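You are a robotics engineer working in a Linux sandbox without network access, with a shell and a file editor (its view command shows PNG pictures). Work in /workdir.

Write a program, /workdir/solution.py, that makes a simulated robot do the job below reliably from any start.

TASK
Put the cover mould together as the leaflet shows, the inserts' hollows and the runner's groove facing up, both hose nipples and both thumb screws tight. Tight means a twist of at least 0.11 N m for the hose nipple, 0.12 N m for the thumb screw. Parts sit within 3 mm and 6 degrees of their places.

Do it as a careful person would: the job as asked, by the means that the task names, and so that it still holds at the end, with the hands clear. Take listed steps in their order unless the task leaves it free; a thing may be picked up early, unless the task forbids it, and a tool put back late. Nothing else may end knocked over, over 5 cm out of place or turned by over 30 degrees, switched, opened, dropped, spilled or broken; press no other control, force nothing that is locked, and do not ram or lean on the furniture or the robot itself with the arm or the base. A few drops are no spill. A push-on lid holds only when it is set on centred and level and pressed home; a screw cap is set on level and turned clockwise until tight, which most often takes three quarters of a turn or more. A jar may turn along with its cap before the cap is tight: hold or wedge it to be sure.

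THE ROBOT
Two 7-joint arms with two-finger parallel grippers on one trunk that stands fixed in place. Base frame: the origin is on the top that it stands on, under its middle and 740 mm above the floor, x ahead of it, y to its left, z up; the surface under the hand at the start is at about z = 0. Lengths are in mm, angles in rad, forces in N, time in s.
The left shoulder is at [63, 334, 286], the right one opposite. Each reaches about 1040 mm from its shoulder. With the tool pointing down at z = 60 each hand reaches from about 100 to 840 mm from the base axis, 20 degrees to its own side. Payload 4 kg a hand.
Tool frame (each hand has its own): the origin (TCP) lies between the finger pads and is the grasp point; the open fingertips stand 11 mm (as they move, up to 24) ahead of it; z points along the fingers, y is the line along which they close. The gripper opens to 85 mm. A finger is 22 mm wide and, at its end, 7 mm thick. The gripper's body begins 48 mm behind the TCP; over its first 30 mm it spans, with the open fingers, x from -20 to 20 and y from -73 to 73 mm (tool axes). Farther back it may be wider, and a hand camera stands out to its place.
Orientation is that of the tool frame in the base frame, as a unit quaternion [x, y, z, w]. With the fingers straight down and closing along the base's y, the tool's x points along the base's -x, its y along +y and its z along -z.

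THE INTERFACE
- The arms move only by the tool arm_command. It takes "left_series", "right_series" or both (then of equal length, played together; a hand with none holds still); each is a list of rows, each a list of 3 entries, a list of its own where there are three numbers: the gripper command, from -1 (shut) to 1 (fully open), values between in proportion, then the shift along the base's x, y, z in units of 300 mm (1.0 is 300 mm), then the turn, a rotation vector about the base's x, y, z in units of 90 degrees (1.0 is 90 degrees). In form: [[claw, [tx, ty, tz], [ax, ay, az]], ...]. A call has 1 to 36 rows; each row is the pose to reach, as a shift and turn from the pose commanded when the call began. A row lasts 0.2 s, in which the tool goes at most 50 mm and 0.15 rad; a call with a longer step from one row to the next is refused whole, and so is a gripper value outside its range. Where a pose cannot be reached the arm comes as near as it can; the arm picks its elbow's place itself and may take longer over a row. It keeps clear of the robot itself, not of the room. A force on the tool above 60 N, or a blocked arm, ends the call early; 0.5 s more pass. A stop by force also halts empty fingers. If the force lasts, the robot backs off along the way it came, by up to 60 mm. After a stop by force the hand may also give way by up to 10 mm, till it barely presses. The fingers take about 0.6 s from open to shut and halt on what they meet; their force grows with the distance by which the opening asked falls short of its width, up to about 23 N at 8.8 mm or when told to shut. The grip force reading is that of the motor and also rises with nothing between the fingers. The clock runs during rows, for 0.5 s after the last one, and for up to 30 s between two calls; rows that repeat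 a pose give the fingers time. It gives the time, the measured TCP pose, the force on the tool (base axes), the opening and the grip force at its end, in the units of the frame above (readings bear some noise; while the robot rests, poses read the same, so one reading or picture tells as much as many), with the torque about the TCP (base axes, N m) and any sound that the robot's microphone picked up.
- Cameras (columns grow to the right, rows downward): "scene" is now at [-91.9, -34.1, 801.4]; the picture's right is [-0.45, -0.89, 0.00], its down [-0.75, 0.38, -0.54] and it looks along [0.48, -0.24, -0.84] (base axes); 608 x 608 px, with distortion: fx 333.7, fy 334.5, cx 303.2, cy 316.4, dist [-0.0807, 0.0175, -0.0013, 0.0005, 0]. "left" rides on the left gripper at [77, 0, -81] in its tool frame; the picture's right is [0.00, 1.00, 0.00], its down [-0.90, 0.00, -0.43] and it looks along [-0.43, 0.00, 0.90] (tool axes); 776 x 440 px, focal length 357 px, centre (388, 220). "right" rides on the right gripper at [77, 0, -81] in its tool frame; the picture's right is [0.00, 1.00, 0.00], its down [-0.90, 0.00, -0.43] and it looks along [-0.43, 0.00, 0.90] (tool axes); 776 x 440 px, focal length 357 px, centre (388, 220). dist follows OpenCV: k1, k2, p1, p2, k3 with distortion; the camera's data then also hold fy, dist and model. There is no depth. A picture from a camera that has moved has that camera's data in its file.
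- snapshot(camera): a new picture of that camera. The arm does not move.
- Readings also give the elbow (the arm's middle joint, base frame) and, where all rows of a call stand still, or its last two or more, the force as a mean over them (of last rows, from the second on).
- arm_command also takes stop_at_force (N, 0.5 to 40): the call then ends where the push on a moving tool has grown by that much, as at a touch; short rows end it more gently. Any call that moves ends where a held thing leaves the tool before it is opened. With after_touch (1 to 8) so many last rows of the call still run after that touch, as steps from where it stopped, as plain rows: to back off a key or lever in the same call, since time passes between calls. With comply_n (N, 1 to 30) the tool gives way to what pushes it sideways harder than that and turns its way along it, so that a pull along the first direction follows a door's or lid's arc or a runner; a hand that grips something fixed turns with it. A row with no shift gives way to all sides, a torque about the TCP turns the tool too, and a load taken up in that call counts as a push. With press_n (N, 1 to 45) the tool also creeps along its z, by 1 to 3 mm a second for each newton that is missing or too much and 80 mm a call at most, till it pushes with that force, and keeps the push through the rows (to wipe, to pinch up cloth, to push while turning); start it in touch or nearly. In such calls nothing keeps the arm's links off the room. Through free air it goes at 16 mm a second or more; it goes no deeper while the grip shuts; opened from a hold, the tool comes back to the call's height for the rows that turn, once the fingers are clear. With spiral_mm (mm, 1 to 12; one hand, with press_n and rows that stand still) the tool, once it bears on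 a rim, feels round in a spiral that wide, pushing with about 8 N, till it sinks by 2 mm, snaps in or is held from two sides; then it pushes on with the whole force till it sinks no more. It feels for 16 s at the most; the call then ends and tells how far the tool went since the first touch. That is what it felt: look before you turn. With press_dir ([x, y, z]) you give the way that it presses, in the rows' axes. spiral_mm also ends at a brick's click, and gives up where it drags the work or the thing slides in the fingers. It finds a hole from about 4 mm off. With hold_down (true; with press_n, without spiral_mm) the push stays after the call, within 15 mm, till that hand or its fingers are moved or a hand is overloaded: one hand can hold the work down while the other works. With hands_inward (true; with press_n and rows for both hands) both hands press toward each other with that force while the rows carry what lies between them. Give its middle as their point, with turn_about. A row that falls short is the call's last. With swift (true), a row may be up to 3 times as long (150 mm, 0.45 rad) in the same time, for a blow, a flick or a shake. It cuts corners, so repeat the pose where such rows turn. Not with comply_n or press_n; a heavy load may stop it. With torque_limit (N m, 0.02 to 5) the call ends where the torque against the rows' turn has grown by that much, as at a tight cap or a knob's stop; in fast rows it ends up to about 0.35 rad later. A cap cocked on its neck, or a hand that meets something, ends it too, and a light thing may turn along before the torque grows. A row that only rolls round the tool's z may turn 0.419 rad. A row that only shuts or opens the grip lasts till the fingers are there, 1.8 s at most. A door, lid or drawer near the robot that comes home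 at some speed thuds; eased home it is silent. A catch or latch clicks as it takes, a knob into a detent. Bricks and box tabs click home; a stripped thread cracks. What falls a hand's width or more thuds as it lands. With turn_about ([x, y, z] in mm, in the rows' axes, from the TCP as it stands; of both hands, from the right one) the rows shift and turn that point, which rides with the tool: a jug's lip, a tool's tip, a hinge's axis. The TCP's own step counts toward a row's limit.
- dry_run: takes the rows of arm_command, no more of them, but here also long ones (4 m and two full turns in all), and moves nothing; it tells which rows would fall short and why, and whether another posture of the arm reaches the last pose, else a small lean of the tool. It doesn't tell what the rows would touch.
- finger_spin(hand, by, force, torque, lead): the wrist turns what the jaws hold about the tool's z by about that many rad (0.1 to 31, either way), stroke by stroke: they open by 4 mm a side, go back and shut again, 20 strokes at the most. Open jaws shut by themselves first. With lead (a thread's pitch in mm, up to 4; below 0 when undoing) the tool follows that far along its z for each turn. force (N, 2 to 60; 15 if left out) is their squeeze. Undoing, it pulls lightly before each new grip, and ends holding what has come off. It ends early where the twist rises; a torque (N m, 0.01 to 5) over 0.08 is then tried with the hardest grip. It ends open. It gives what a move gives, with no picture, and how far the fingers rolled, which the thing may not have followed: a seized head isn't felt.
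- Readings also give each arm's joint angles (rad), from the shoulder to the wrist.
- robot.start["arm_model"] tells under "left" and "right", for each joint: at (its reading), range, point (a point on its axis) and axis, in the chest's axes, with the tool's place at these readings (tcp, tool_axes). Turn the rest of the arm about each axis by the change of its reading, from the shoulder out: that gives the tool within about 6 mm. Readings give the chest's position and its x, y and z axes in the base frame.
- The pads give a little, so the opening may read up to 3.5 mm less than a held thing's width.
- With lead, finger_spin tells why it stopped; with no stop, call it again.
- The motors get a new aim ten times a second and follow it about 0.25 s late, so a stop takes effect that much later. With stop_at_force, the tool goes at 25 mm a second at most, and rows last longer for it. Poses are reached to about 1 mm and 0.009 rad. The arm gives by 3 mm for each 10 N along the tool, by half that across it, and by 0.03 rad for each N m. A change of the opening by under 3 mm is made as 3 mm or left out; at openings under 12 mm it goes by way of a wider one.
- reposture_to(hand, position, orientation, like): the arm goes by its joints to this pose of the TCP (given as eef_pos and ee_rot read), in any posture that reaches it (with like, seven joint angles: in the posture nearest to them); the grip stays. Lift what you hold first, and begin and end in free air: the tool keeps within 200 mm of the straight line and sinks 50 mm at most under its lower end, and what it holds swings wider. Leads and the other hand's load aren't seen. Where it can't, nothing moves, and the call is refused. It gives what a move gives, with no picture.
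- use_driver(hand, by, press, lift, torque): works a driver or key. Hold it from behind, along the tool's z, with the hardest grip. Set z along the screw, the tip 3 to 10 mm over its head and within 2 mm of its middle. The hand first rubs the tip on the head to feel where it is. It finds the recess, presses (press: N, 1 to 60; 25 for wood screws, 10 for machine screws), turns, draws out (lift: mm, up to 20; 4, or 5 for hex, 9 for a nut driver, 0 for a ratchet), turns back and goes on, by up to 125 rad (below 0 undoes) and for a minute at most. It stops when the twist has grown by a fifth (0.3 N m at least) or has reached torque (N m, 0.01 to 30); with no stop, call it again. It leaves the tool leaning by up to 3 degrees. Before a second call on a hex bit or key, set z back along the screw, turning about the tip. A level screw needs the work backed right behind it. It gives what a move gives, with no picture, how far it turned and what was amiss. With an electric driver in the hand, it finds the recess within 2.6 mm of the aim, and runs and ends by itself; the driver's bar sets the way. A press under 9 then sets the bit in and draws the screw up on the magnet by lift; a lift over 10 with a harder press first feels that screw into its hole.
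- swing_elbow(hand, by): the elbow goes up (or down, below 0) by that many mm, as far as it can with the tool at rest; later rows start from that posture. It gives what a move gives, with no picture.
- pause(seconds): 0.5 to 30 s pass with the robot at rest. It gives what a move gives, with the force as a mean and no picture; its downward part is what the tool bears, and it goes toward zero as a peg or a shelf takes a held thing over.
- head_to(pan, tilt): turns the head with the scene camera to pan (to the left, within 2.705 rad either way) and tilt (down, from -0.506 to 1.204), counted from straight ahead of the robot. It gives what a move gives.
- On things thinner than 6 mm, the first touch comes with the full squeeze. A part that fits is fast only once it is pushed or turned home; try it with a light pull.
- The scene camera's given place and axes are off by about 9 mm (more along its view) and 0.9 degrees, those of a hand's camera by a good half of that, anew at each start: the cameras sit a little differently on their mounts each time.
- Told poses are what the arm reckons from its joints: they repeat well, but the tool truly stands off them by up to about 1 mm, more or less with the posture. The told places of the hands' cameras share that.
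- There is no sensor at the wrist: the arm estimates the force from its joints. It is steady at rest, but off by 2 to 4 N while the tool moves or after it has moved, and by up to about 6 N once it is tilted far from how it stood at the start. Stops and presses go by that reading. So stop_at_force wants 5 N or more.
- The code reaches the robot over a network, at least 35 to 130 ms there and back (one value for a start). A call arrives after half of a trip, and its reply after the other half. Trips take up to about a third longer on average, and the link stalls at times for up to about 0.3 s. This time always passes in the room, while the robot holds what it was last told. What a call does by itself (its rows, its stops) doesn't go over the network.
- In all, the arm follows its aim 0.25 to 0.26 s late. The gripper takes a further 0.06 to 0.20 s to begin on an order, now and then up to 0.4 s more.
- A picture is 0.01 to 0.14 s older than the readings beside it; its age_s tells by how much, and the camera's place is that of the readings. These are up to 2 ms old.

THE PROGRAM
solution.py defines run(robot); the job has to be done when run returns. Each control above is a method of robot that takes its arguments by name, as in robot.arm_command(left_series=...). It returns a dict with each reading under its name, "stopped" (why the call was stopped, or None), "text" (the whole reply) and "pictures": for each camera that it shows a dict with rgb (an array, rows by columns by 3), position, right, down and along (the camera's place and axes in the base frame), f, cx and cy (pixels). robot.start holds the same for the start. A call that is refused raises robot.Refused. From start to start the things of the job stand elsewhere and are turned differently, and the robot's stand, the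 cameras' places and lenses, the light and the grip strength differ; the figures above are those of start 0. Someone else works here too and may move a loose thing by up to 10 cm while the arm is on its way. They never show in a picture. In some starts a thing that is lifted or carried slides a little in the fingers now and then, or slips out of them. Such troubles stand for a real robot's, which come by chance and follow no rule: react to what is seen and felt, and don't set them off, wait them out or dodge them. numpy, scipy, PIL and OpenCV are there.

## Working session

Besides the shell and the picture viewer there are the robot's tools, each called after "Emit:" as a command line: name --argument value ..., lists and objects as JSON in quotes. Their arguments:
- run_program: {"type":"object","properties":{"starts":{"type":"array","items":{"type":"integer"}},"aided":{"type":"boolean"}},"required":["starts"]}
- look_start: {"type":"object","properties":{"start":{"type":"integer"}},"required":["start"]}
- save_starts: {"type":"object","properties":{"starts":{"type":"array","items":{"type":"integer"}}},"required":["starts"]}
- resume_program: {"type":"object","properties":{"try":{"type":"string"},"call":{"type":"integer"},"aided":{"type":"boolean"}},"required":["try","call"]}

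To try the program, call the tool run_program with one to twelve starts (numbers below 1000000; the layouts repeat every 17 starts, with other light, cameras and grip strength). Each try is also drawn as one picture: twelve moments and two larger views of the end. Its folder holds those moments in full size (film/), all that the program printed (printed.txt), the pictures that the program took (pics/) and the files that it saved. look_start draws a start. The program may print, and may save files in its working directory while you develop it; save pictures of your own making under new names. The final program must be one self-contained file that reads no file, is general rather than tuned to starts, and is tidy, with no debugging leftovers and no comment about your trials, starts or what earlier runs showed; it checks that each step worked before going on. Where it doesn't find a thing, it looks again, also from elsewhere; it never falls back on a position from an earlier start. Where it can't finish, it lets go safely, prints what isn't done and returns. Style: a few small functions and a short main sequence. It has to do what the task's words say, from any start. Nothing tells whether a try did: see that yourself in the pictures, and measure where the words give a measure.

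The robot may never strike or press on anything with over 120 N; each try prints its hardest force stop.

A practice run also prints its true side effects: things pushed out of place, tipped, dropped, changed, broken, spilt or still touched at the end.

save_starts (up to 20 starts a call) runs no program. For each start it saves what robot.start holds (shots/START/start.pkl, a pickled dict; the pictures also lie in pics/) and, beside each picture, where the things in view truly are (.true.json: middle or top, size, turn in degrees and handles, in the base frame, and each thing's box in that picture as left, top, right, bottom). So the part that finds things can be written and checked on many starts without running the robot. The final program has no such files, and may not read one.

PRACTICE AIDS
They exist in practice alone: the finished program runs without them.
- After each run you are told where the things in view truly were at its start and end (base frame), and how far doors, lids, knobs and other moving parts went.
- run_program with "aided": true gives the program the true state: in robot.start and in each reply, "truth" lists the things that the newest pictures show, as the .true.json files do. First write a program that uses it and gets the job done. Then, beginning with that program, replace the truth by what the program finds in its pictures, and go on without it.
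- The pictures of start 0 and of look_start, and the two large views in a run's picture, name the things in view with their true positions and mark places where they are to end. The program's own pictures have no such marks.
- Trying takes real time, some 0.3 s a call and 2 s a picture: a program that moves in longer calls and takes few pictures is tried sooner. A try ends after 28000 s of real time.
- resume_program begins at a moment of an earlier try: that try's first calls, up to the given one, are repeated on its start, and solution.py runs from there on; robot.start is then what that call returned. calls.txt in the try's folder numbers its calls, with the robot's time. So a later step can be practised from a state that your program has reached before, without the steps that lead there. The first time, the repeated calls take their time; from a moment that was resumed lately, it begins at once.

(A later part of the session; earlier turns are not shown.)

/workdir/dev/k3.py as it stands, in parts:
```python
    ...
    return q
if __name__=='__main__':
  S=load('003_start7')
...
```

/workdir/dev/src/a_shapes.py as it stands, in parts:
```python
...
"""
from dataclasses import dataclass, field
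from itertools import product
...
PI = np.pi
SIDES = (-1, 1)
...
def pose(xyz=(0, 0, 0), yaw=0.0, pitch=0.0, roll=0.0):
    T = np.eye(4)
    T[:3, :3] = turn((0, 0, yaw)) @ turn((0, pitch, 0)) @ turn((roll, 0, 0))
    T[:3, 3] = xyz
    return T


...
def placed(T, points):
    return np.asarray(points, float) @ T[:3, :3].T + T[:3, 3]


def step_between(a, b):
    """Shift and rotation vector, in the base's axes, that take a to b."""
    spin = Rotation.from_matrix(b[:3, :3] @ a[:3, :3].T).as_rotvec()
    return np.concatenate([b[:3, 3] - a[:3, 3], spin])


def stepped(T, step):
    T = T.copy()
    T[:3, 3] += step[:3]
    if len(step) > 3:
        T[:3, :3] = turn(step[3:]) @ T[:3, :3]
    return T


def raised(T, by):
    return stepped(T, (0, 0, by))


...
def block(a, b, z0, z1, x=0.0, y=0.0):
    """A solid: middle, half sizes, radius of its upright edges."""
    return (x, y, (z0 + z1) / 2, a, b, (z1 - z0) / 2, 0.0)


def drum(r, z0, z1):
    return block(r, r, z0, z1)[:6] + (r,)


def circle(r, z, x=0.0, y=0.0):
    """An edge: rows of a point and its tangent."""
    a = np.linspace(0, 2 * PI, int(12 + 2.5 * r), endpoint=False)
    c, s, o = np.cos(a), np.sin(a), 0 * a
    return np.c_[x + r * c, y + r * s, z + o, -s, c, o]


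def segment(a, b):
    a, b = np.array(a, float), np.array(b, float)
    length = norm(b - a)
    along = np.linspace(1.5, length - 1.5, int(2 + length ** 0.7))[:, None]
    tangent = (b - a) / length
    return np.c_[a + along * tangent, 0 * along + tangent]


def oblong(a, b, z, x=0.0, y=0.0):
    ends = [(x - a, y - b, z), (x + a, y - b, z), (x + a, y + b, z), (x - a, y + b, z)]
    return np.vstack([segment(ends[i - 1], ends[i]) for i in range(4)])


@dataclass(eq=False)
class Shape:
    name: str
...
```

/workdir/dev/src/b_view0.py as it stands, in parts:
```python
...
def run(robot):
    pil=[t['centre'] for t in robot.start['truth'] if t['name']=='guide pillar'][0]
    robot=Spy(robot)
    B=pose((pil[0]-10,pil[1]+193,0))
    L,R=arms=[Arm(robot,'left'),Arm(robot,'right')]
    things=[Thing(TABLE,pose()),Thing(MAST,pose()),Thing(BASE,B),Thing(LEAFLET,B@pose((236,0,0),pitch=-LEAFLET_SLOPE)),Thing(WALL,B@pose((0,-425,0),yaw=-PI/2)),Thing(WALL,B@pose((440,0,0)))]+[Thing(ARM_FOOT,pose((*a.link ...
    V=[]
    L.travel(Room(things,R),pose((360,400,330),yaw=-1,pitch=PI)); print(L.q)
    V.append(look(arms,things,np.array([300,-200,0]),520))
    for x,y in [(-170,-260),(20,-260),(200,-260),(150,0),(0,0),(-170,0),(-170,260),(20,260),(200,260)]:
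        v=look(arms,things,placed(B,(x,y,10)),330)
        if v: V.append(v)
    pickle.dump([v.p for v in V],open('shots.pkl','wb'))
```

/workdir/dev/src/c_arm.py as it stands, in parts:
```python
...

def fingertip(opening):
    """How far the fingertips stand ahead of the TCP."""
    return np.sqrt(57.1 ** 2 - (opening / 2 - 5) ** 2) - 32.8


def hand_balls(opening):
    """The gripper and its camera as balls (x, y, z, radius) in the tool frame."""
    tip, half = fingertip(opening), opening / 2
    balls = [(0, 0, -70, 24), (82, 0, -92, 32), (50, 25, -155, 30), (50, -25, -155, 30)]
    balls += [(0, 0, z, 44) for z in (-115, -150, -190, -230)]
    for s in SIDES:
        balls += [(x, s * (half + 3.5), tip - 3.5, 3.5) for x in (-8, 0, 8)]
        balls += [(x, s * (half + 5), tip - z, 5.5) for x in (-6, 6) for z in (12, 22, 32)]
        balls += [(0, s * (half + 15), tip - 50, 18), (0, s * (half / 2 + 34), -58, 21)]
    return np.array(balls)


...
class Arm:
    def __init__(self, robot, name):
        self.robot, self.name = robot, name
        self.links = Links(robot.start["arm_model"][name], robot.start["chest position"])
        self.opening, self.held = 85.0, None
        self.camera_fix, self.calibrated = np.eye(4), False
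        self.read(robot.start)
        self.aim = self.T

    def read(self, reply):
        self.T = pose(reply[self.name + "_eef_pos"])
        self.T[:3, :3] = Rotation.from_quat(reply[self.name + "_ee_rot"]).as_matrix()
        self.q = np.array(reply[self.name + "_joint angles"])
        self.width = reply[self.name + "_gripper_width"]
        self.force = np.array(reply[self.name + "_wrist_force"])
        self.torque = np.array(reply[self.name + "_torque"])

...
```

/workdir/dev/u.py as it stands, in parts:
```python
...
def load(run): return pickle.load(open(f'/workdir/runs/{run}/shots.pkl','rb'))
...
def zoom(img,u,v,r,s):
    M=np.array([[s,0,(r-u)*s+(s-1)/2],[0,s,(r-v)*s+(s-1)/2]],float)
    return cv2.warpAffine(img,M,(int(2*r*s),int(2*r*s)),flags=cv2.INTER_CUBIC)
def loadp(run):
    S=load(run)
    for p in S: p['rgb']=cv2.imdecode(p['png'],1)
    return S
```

View /workdir/view/m.png

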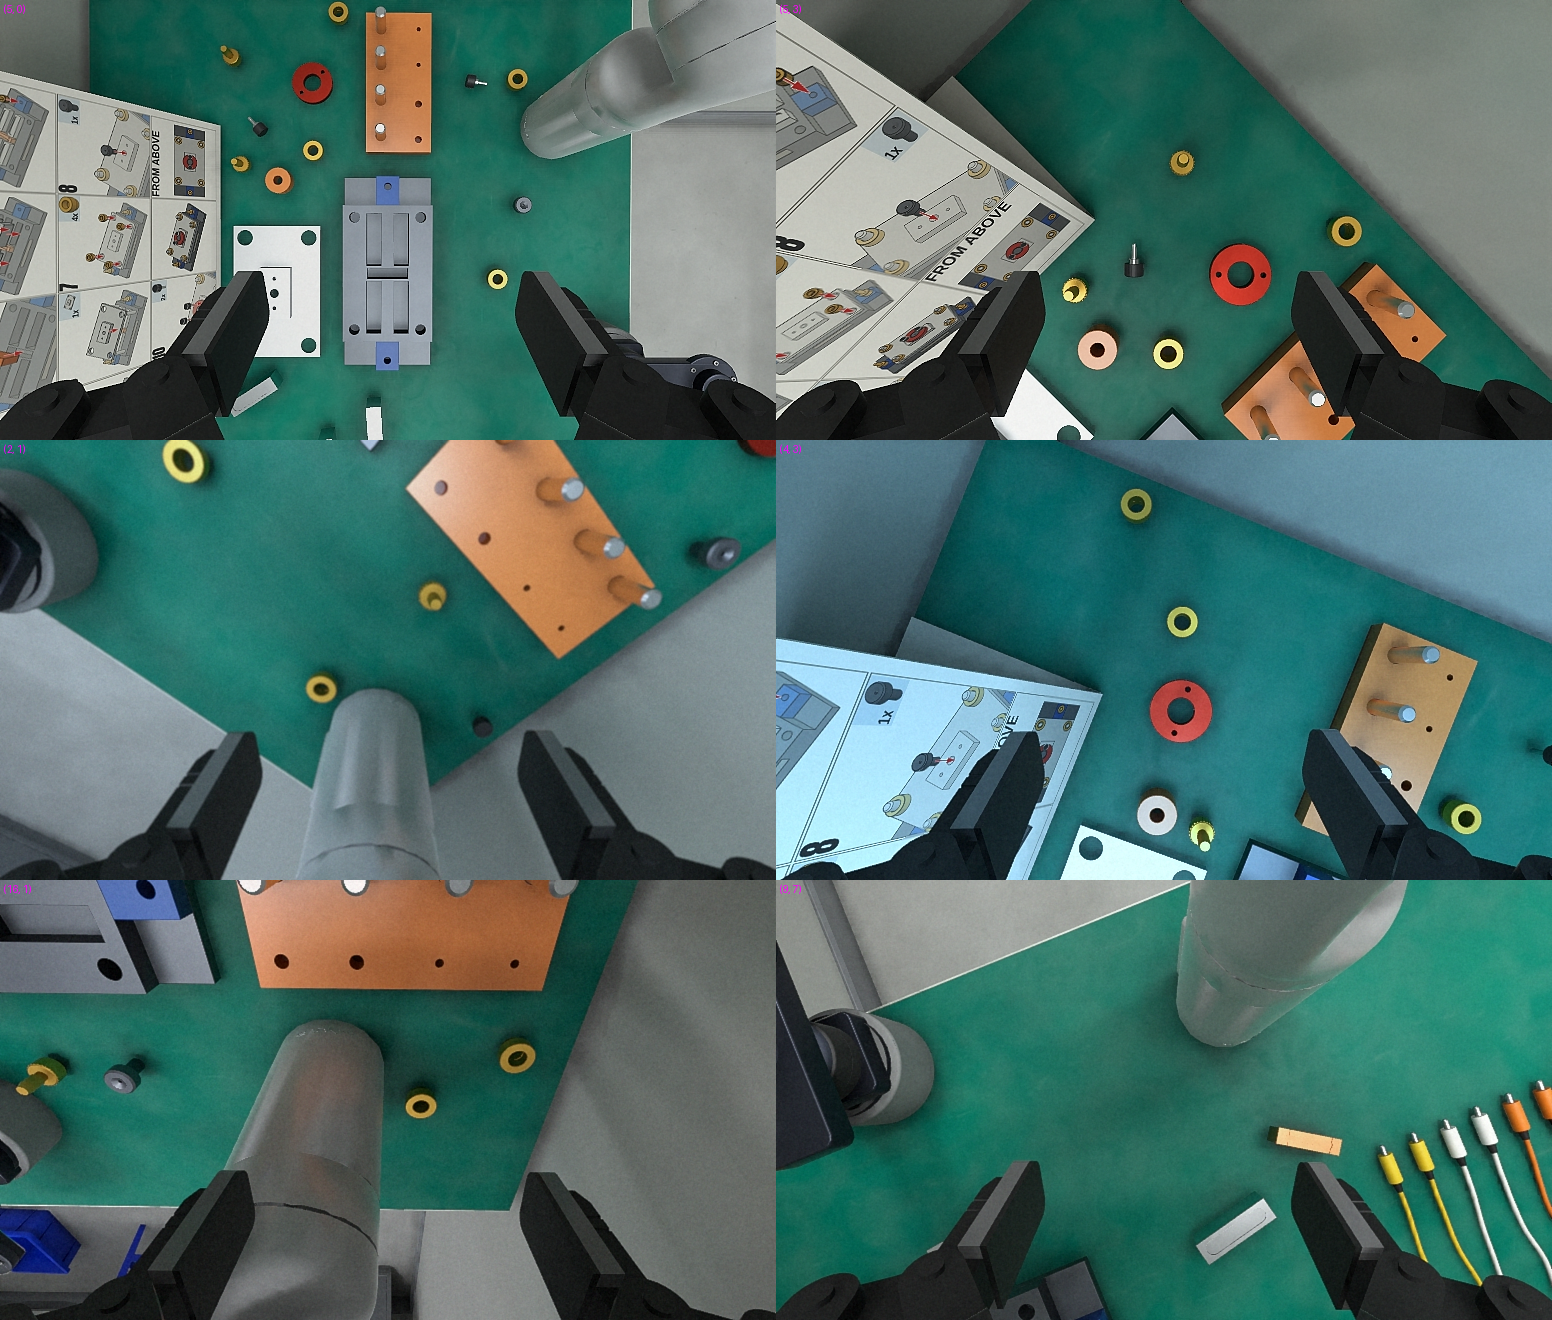

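```bash
cd /workdir/dev; python3 - <<'EOF'
s=open('src/a_shapes.py').read()
i=s.index("@dataclass(eq=False)\nclass Shape")
s=s[:i]+'''def rims(solid):
    """The edges of a solid."""
    x, y, z, a, b, h, r = solid
    if r:
        return [circle(r, z + h * s) for s in SIDES]
    posts = [segment((x + a * i, y + b * j, z - h), (x + a * i, y + b * j, z + h))
             for i, j in product(SIDES, SIDES)]
    return [oblong(a, b, z + h * s, x, y) for s in SIDES] + posts


class Shape:
    """A kind of thing: its solids, its edges, its colour and the ways in which it can rest."""

    def __init__(self, name, solids, marks=(), colour=None, rests=(), edges=None):
        self.name, self.solids, self.colour = name, solids, colour
        self.hull = np.vstack([rim for s in solids for rim in rims(s)])
        self.edges = np.vstack([*(edges or [self.hull]), *marks])
        self.height = self.hull[:, 2].max()
        self.middle = np.array([0, 0, self.height / 2])
        self.radius = norm(self.hull[:, :3] - self.middle, axis=1).max()
        self.rests = [self.resting(*angles) for angles in [(0, 0), *rests]]
        self.round = all(s[6] for s in solids) and np.allclose(
            (self.edges[:, :2] * self.edges[:, 3:5]).sum(1), 0)

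    def resting(self, pitch, roll):
        T = pose(pitch=pitch, roll=roll) @ pose(-self.middle)
        return raised(T, -placed(T, self.hull[:, :3])[:, 2].min())

    def balls(self, radius=7.0):
        points = self.hull[::len(self.hull) // 40 + 1, :3]
        return np.c_[points, np.full(len(points), radius)]


@dataclass(eq=False)
class Thing:
    shape: Shape
    T: np.ndarray
    score: float = 0.0

    @property
    def middle(self):
        return placed(self.T, self.shape.middle)

    @property
    def upright(self):
        return self.T[2, 2] > 0.97

    def outline(self, eye):
        """Points and tangents of its edges, with the flanks of its drums as seen from eye."""
        edges = [self.shape.edges]
        ex, ey, _ = placed(inv(self.T), eye)
        for (_, _, z, _, _, h, r), s in product(self.shape.solids, SIDES):
            if 0 < r < np.hypot(ex, ey):
                a = np.arctan2(ey, ex) + s * np.arccos(r / np.hypot(ex, ey))
                x, y = r * np.cos(a), r * np.sin(a)
                edges.append(segment((x, y, z - h), (x, y, z + h)))
        edges = np.vstack(edges)
        return placed(self.T, edges[:, :3]), edges[:, 3:] @ self.T[:3, :3].T


class Solids:
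    """The solids of some things, for asking about distances and lines of sight."""

    def __init__(self, things):
        rows = [(inv(t.T), s) for t in things for s in t.shape.solids]
        frames, self.sizes = (np.array(part) for part in zip(*rows))
        self.axes = frames[:, :3, :3]
        self.origins = frames[:, :3, 3] - self.sizes[:, :3]

    def local(self, points):
        return self.axes @ points.reshape(-1, 3).T + self.origins[:, :, None]

    def gap(self, points):
        x, y, z = (np.abs(self.local(points)) - self.sizes[:, 3:6, None]).swapaxes(0, 1)
        radius = self.sizes[:, 6:]
        flat = corner_gap(x + radius, y + radius) - radius
        return corner_gap(flat, z).min(0).reshape(points.shape[:-1])

    def hide(self, points, eye):
        start = self.local(eye)
        ray = self.local(points) - start + 1e-9
        half = self.sizes[:, 3:6, None] - 0.15
        middle, spread = -start / ray, half / np.abs(ray)
        enter, leave = (middle - spread).max(1), (middle + spread).min(1)
        a, b = (ray[:, :2] ** 2).sum(1), (ray[:, :2] * start[:, :2]).sum(1)
        radius = np.where(self.sizes[:, 6:] > 0, half[:, 0], 1e5)
        root = np.sqrt(np.maximum(b * b - a * ((start[:, :2] ** 2).sum(1) - radius ** 2), 0))
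        enter, leave = np.maximum(enter, (-b - root) / a), np.minimum(leave, (root - b) / a)
        return (np.minimum(leave, 1) > np.maximum(enter, 0)).any(0)


def corner_gap(a, b):
    return np.where(np.minimum(a, b) > 0, np.sqrt(a * a + b * b), np.maximum(a, b))


CORNERS = [(46 * i, 78 * j) for i, j in product(SIDES, SIDES)]
POCKETS = [(19 * i, 47 * j) for i, j in product(SIDES, SIDES)]
PORTS = [(0, 121 * j) for j in SIDES]
TAPS = [(0, 21 * j) for j in SIDES]
ON_SIDE, ON_END, INVERTED = (PI / 2, 0), (0, PI / 2), (PI, 0)

BASE = Shape(
    "mould base", [block(62.5, 95, 0, 30), block(62.5, 135, 0, 12), block(16, 135, 0, 30)],
    edges=[oblong(62.5, 95, 30), oblong(28.5, 7.5, 30)]
    + [oblong(10.5, 36.5, 30, *p) for p in POCKETS] + [circle(7.35, 30, *p) for p in CORNERS]
    + [circle(5, 30, *p) for p in PORTS] + [oblong(16, 20, 30, 0, 115 * j) for j in SIDES])
RUNNER = Shape(
    "runner bar", [block(28, 7, 0, 30)], [oblong(20, 1.5, 30)],
    "warm", [ON_SIDE, ON_END, INVERTED])
INSERT = Shape(
    "cavity insert", [block(10, 36, 0, 30)],
    [segment((6 * s, -27, 30), (6 * s, 27, 30)) for s in SIDES]
    + [end[s * end[:, 1] > 25] for s in SIDES for end in [circle(6, 30, 0, 25 * s)]],
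    "grey", [ON_SIDE, ON_END, INVERTED])
NIPPLE = Shape(
    "hose nipple", [drum(4.7, 0, 8), drum(10.6, 8, 19), drum(4.6, 19, 40)], [],
    "warm", [ON_SIDE, (1.88, 0)])
PILLAR = Shape(
    "guide pillar", [drum(7, 2.5, 57.5), drum(5, 0, 60)], [], "grey", [ON_SIDE])
PLATE = Shape(
    "top plate", [block(62.5, 95, 0, 8), block(21.7, 35.8, 8, 20)], colour="grey",
    edges=[oblong(62.5, 95, 8), oblong(21.7, 35.8, 20), circle(6.3, 20)]
    + [circle(11.3, 8, *p) for p in CORNERS] + [circle(2.75, 20, *p) for p in TAPS])
BUSH = Shape(
    "guide bush", [drum(10.9, 0, 8), drum(13.8, 8, 18)], [circle(7.6, z) for z in (0, 18)],
    "warm", [ON_SIDE, INVERTED])
SPRUE = Shape(
    "sprue bush", [drum(6, 0, 20), drum(12, 20, 28.3), drum(10.6, 28.3, 30)], [circle(6, 30)],
    "grey", [ON_SIDE, (1.28, 0), INVERTED])
RING = Shape(
    "locating ring", [drum(28.7, 0, 10)],
    [circle(12.5, 10)] + [circle(2.75, 10, *p) for p in TAPS], "red")
SCREW = Shape(
    "thumb screw", [drum(2.5, 0, 18), drum(8.9, 18, 29.7)], [], "grey", [ON_SIDE, INVERTED])
RACK = Shape("rack", [block(47, 100, 0, 20)], colour="warm", edges=[oblong(47, 100, 20)])
STAND = Shape("stand", [drum(18, 0, 24)], [circle(6.5, 24)], "warm")
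LEAFLET = Shape("leaflet", [block(155, 210, -100, 0, x=155)])
LEAFLET_SLOPE = 1.05
WALL = Shape("wall", [block(500, 3000, -100, 2000, x=500)])
TABLE = Shape("table", [block(3000, 3000, -500, 0)])
MAST = Shape("mast", [drum(52, 0, 900)])
ARM_FOOT = Shape("arm's foot", [drum(48, 0, 200), drum(70, 200, 340)])


def fingertip(opening):
    """How far the fingertips stand ahead of the TCP."""
    return np.sqrt(57.1 ** 2 - (opening / 2 - 5) ** 2) - 32.8
'''
s=s.replace("from dataclasses import dataclass, field","from dataclasses import dataclass")
open('src/a_shapes.py','w').write(s)
s=open('src/c_arm.py').read()
i=s.index("def fingertip"); j=s.index("def hand_balls")
s=s[:i]+s[j:]
s=s.replace("self.camera_fix, self.calibrated = np.eye(4), False","self.camera = Camera()")
open('src/c_arm.py','w').write(s)
EOF
cat > src/b_view.py <<'EOF'


# ---------------------------------------------------------------- pictures

MOUNT = pose((77, 0, -81.3), pitch=-0.4456) @ pose(yaw=PI / 2)
FINGER = Shape("finger", [block(12.5, 5, -40, 1, y=4), block(16, 17, -75, -22, y=18)])
X, Y, Z, ROLL, PITCH, YAW = range(6)


class Camera:
    """What has been learnt about a hand camera: how it sits on its mount, and its colour cast."""

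    def __init__(self):
        self.fix, self.calibrated, self.greys = np.eye(4), False, []

    def balanced(self, rgb):
        """The picture with the walls, the leaflet and the steel parts made grey."""
        sample = rgb[:280:4, ::4].reshape(-1, 3) + 1.0
        ratios = sample / sample[:, 1:2]
        self.greys.append(ratios[(np.abs(np.log(ratios)).max(1) < 0.4) & (sample.max(1) < 250)])
        return (rgb / np.median(np.vstack(self.greys[:4]), axis=0)).astype(np.float32)


class View:
    """One picture of a hand camera."""

    def __init__(self, picture, tcp, opening, camera):
        self.camera, self.f = camera, picture["f"]
        self.centre = np.array([picture["cx"], picture["cy"]])
        self.tool = pose(tcp)
        axes = np.transpose([picture[k] for k in ("right", "down", "along")])
        self.tool[:3, :3] = axes @ MOUNT[:3, :3].T
        self.fingers = [
            Thing(FINGER, self.tool @ pose(yaw=a) @ pose((0, opening / 2, fingertip(opening))))
            for a in (0, PI)]
        self.rgb = camera.balanced(picture["rgb"])
        self.size = np.array(self.rgb.shape[1::-1])
        smooth = cv2.GaussianBlur(self.rgb, (0, 0), 0.8)
        gx, gy = (cv2.Sobel(smooth, -1, i, 1 - i, scale=1 / 8) for i in (1, 0))
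        energy = (gx * gx + gy * gy).sum(2)
        self.grain = max(np.sqrt(np.median(energy)), 0.8)
        doubled = np.dstack([(gx * gx - gy * gy).sum(2), 2 * (gx * gy).sum(2)])
        self.slant = doubled / (energy + (4 * self.grain) ** 2)[..., None]
        r, g, b = cv2.split(smooth + 4)
        burnt = picture["rgb"].min(2) > 200
        mat = (g > 1.28 * r) & (b > 0.62 * g) & (b < 1.25 * g) & ~burnt
        red, warm = (r > 1.9 * g), (r > 1.2 * b) & (g > 1.1 * b)
        self.colours = {"mat": mat, "red": red, "warm": warm & ~red, "blue": b > 1.3 * g,
                        "grey": ~(mat | red | warm) | burnt}

    @property
    def T(self):
        return self.tool @ MOUNT @ self.camera.fix

    @property
    def eye(self):
        return self.T[:3, 3]

    def project(self, points):
        local = (points - self.eye) @ self.T[:3, :3]
        return self.centre + self.f * local[..., :2] / np.maximum(local[..., 2:], 1)

    def ground(self, pixels, z):
        """Where the pixels' rays meet the level z."""
        rays = np.c_[np.atleast_2d(pixels - self.centre) / self.f, np.ones(np.size(pixels) // 2)]
        rays = rays @ self.T[:3, :3].T
        return self.eye + rays * (z - self.eye[2]) / np.minimum(rays[:, 2:], -0.01)

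    def shows(self, points, things):
        framed = (np.abs(self.project(points) - self.size / 2) < self.size / 2 - 4).all(1)
        return framed & ~Solids(things + self.fingers).hide(points, self.eye)

    def edges_of(self, thing, others):
        """Visible edge points of a thing, with their pixels and their normals in the picture."""
        points, tangents = thing.outline(self.eye)
        seen = self.shows(points, others + [thing])
        points, pixels = points[seen], self.project(points[seen])
        along = self.project(points + 0.1 * tangents[seen]) - pixels
        return points, pixels, along[:, ::-1] * (1, -1) / (norm(along, axis=1)[:, None] + 1e-9)

    def offsets(self, pixels, normals, reach):
        """How far along each normal the picture has an edge; nan where it has none."""
        s = np.arange(-reach - 1.5, reach + 1.6, 0.5)
        across = pixels[:, None] + s[:, None] * normals[:, None]
        sideways = normals[:, None, ::-1] * (0.8, -0.8)
        profile = sum(sampled(self.rgb, across + k * sideways) for k in (-1, 0, 1)) / 3
        slope = 2 * norm(gaussian_filter1d(profile, 1.2, axis=1, order=1, mode="nearest"), axis=2)
        left, mid, right = slope[:, 2:-4], slope[:, 3:-3], slope[:, 4:-2]
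        peak = (mid >= left) & (mid > right) & (mid > 3.5 * self.grain)
        place = s[3:-3] + 0.25 * (left - right) / np.minimum(left + right - 2 * mid, -1e-6)
        best = (peak * np.sqrt(mid) / (1 + (s[3:-3] / reach) ** 2)).argmax(1)[:, None]
        return np.take_along_axis(np.where(peak, place, np.nan), best, 1)[:, 0]

    def leverage(self, points, normals):
        """Pixels along the normals for each mm that the points shift."""
        local = (points - self.eye) @ self.T[:3, :3]
        depthwise = -(normals * local[:, :2]).sum(1) / local[:, 2]
        return (np.c_[normals, depthwise] * self.f / local[:, 2:]) @ self.T[:3, :3].T

    def covered(self, things, grow):
        """The pixels on which some things show."""
        mask = np.zeros(self.size[::-1], np.uint8)
        for thing in things:
            for solid in thing.shape.solids:
                pixels = self.project(placed(thing.T, np.vstack(rims(solid))[:, :3]))
                cv2.fillConvexPoly(mask, cv2.convexHull(pixels.clip(-9e3, 9e3).astype(np.int32)), 1)
        return cv2.dilate(mask, np.ones((grow, grow))) > 0


def sampled(image, pixels):
    return cv2.remap(image, pixels.astype(np.float32), None, cv2.INTER_LINEAR)


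def robust_step(jacobian, offsets, scale, stiffness):
    step = np.zeros(len(stiffness))
    for _ in range(4):
        weights = 1 / (1 + ((offsets - jacobian @ step) / scale) ** 2) ** 2
        weighted = jacobian.T * weights
        step = np.linalg.solve(weighted @ jacobian + np.diag(stiffness), weighted @ offsets)
    return step


def fit(thing, views, others, free=(X, Y, YAW), reaches=(4, 3, 2, 1.5), camera=None):
    """The thing moved onto the edges in the views, scored by the share of its edges that are met.

    With a camera, that camera's place on its mount is fitted too.
    """
    thing = Thing(thing.shape, thing.T)
    stiffness = np.full(12, 1e14)
    for k in [*free, *(range(6, 12) if camera else ())]:
        stiffness[k] = 0.5 if k % 6 < 3 else 300
    for reach in reaches:
        rows, middle = [], thing.middle
        for view in views:
            points, pixels, normals = view.edges_of(thing, others)
            if len(points) > 12:
                pull, axes = view.leverage(points, normals), view.T[:3, :3]
                rows.append(np.c_[
                    pull, np.cross(points - middle, pull), -pull @ axes,
                    np.cross(pull, points - view.eye) @ axes, view.offsets(pixels, normals, reach)])
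        if not rows:
            return Thing(thing.shape, thing.T)
        rows = np.vstack(rows)
        met = rows[~np.isnan(rows[:, 12])]
        step = robust_step(met[:, :12], met[:, 12], reach / 2, stiffness)
        thing.T = pose(middle) @ stepped(pose(), step[:6]) @ pose(-middle) @ thing.T
        if camera:
            camera.fix = camera.fix @ stepped(pose(), step[6:])
        near = np.abs(met[:, 12] - met[:, :12] @ step) < 0.45 + 0.2 * norm(met[:, :3], axis=1)
        thing.score = near.sum() / len(rows)
    return thing


def slid(thing, views, others, span):
    """The thing shifted by up to span to where the views' edges run most like its own."""
    grid = np.linspace(-span, span, int(span / 1.5) * 2 + 1)
    shifts = np.array(list(product(grid, grid, [0])))
    total, count = np.zeros(len(shifts)), 20
    for view in views:
        _, pixels, normals = (a[::2] for a in view.edges_of(thing, others))
        if len(pixels):
            moves = view.project(thing.middle + shifts) - view.project(thing.middle)
            nx, ny = normals.T
            found = sampled(view.slant, pixels + moves[:, None]).reshape(len(shifts), -1)
            total += found @ np.c_[nx * nx - ny * ny, 2 * nx * ny].ravel()
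            count += len(pixels)
    return Thing(thing.shape, stepped(thing.T, shifts[total.argmax()]), total.max() / count)
EOF
cat > t1.py <<'EOF'
import sys,time,json
from u import *
np.set_printoptions(precision=2,suppress=True,linewidth=150)
exec(open('src/a_shapes.py').read()+open('src/b_view.py').read())
def views(run):
    cams={'left':Camera(),'right':Camera()}
    return [View(p,p['tp'],p['w'],cams[p['hand']]) for p in (loadp(run) if not run.startswith(('003','004')) else load(run))],cams
def truth(s): return json.load(open(f'../shots/{s%17}/pics/000_scene.true.json'))['things']
def show(v,things,box=None,s=1,others=None):
    im=v.rgb.clip(0,255).astype('u1')
    if box is not None: im=zoom(im,*box,s)
    for t in things:
        u=v.edges_of(t,[o for o in (others or things) if o is not t])[1]
        if box is not None: u=(u-box[:2]+box[2])*s+(s-1)/2
        for a in u: cv2.circle(im,tuple(int(round(k*16)) for k in a),8,(255,0,255),-1,cv2.LINE_AA,4)
    return im
def baseof(s):
    pil=[t['centre'] for t in truth(s) if t['name']=='guide pillar'][0]; return Thing(BASE,pose((pil[0]-10,pil[1]+193,0)))
if __name__=='__main__':
  ims=[]
  for s in (0,1,2,3,4,5,8,9,16):
    V,c=views(f'005_start{s}'); b=baseof(s); t=time.time()
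    b2=fit(b,[v for v in V if v.camera is c['right']],[],reaches=(10,8,6,4,3,2,2,1.5),camera=c['right'])
    print(s,b2.T[:3,3]-b.T[:3,3],round(b2.score,2),step_between(pose(),c['right'].fix)*[1,1,1,1e3,1e3,1e3],round(time.time()-t,1),np.array([v.grain for v in V[:3]]),[np.median(g,0)[::2] for g in c['right'].greys[:4]])
    if s in(2,4,9):
      for v in (V[2],V[5]):
        m=sum(v.colours[k][...,None]*np.array(col) for k,col in dict(mat=(0,60,0),red=(255,0,0),warm=(200,150,0),blue=(0,0,150),grey=(100,100,100)).items()).clip(0,255).astype('u1'); ims.append(cv2.resize(np.hstack([show(v,[]),m]),None,fx=.5,fy=.5,interpolation=cv2.INTER_AREA))
  grid(ims)
EOF
python3 t1.py
```

```text
0 [ 0.26  1.24 -0.  ] 0.89 [-3.58 -1.48  1.65 -6.42 -1.58 -6.17] 0.1 [2.08 1.53 1.59] [array([0.9 , 1.03]), array([0.89, 1.03]), array([0.9 , 1.02]), array([0.89, 1.02])]
1 [-0.65  1.18  0.  ] 0.97 [ 0.11  6.07  0.86 -4.35  3.   -3.96] 0.1 [1.76 1.38 1.42] [array([0.9 , 0.98]), array([0.92, 0.98]), array([0.9 , 0.98]), array([0.91, 0.98])]
2 [ 0.34 -0.02 -0.  ] 0.81 [ 0.19 -0.67 -0.13 -6.79 -2.19  4.59] 0.1 [2.38 1.96 2.18] [array([0.92, 1.05]), array([0.9 , 1.03]), array([0.92, 1.03]), array([0.9 , 1.03])]
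3 [-0.02  0.29  0.  ] 0.94 [ 2.9   0.34  0.17 -4.82  2.52 -8.36] 0.1 [2.02 1.1  1.31] [array([0.97, 0.96]), array([0.95, 0.96]), array([0.93, 0.94]), array([0.93, 0.94])]
4 [0.53 0.39 0.  ] 0.98 [-3.68  0.67  0.96  4.66  7.2   6.18] 0.1 [2.86 1.97 2.17] [array([0.74, 1.14]), array([0.73, 1.15]), array([0.71, 1.13]), array([0.71, 1.12])]
5 [-0.24  0.34  0.  ] 0.93 [-2.56  4.81 -4.49 -2.24  7.28 -4.06] 0.1 [1.81 1.55 1.56] [array([0.98, 0.97]), array([0.95, 0.94]), array([0.95, 0.94]), array([0.95, 0.95])]
8 [ 0.41 -0.2  -0.  ] 0.84 [-0.19 -3.22 -5.69  6.22  6.24  1.53] 0.1 [2.44 1.85 2.02] [array([0.96, 1.01]), array([0.95, 0.99]), array([0.93, 0.97]), array([0.92, 0.98])]
9 [ 0.6   0.19 -0.  ] 0.95 [-2.56  3.31 -5.41  9.97  8.58 -6.79] 0.1 [2.23 1.83 2.07] [array([0.96, 0.96]), array([0.96, 0.95]), array([0.98, 0.95]), array([0.95, 0.95])]
16 [-0.57  1.11  0.  ] 0.74 [ -1.15  -1.83   4.83  -3.12  -0.48 -12.41] 0.1 [2.45 2.11 2.16] [array([0.97, 0.97]), array([0.96, 0.96]), array([0.96, 0.96]), array([0.97, 0.97])]
```

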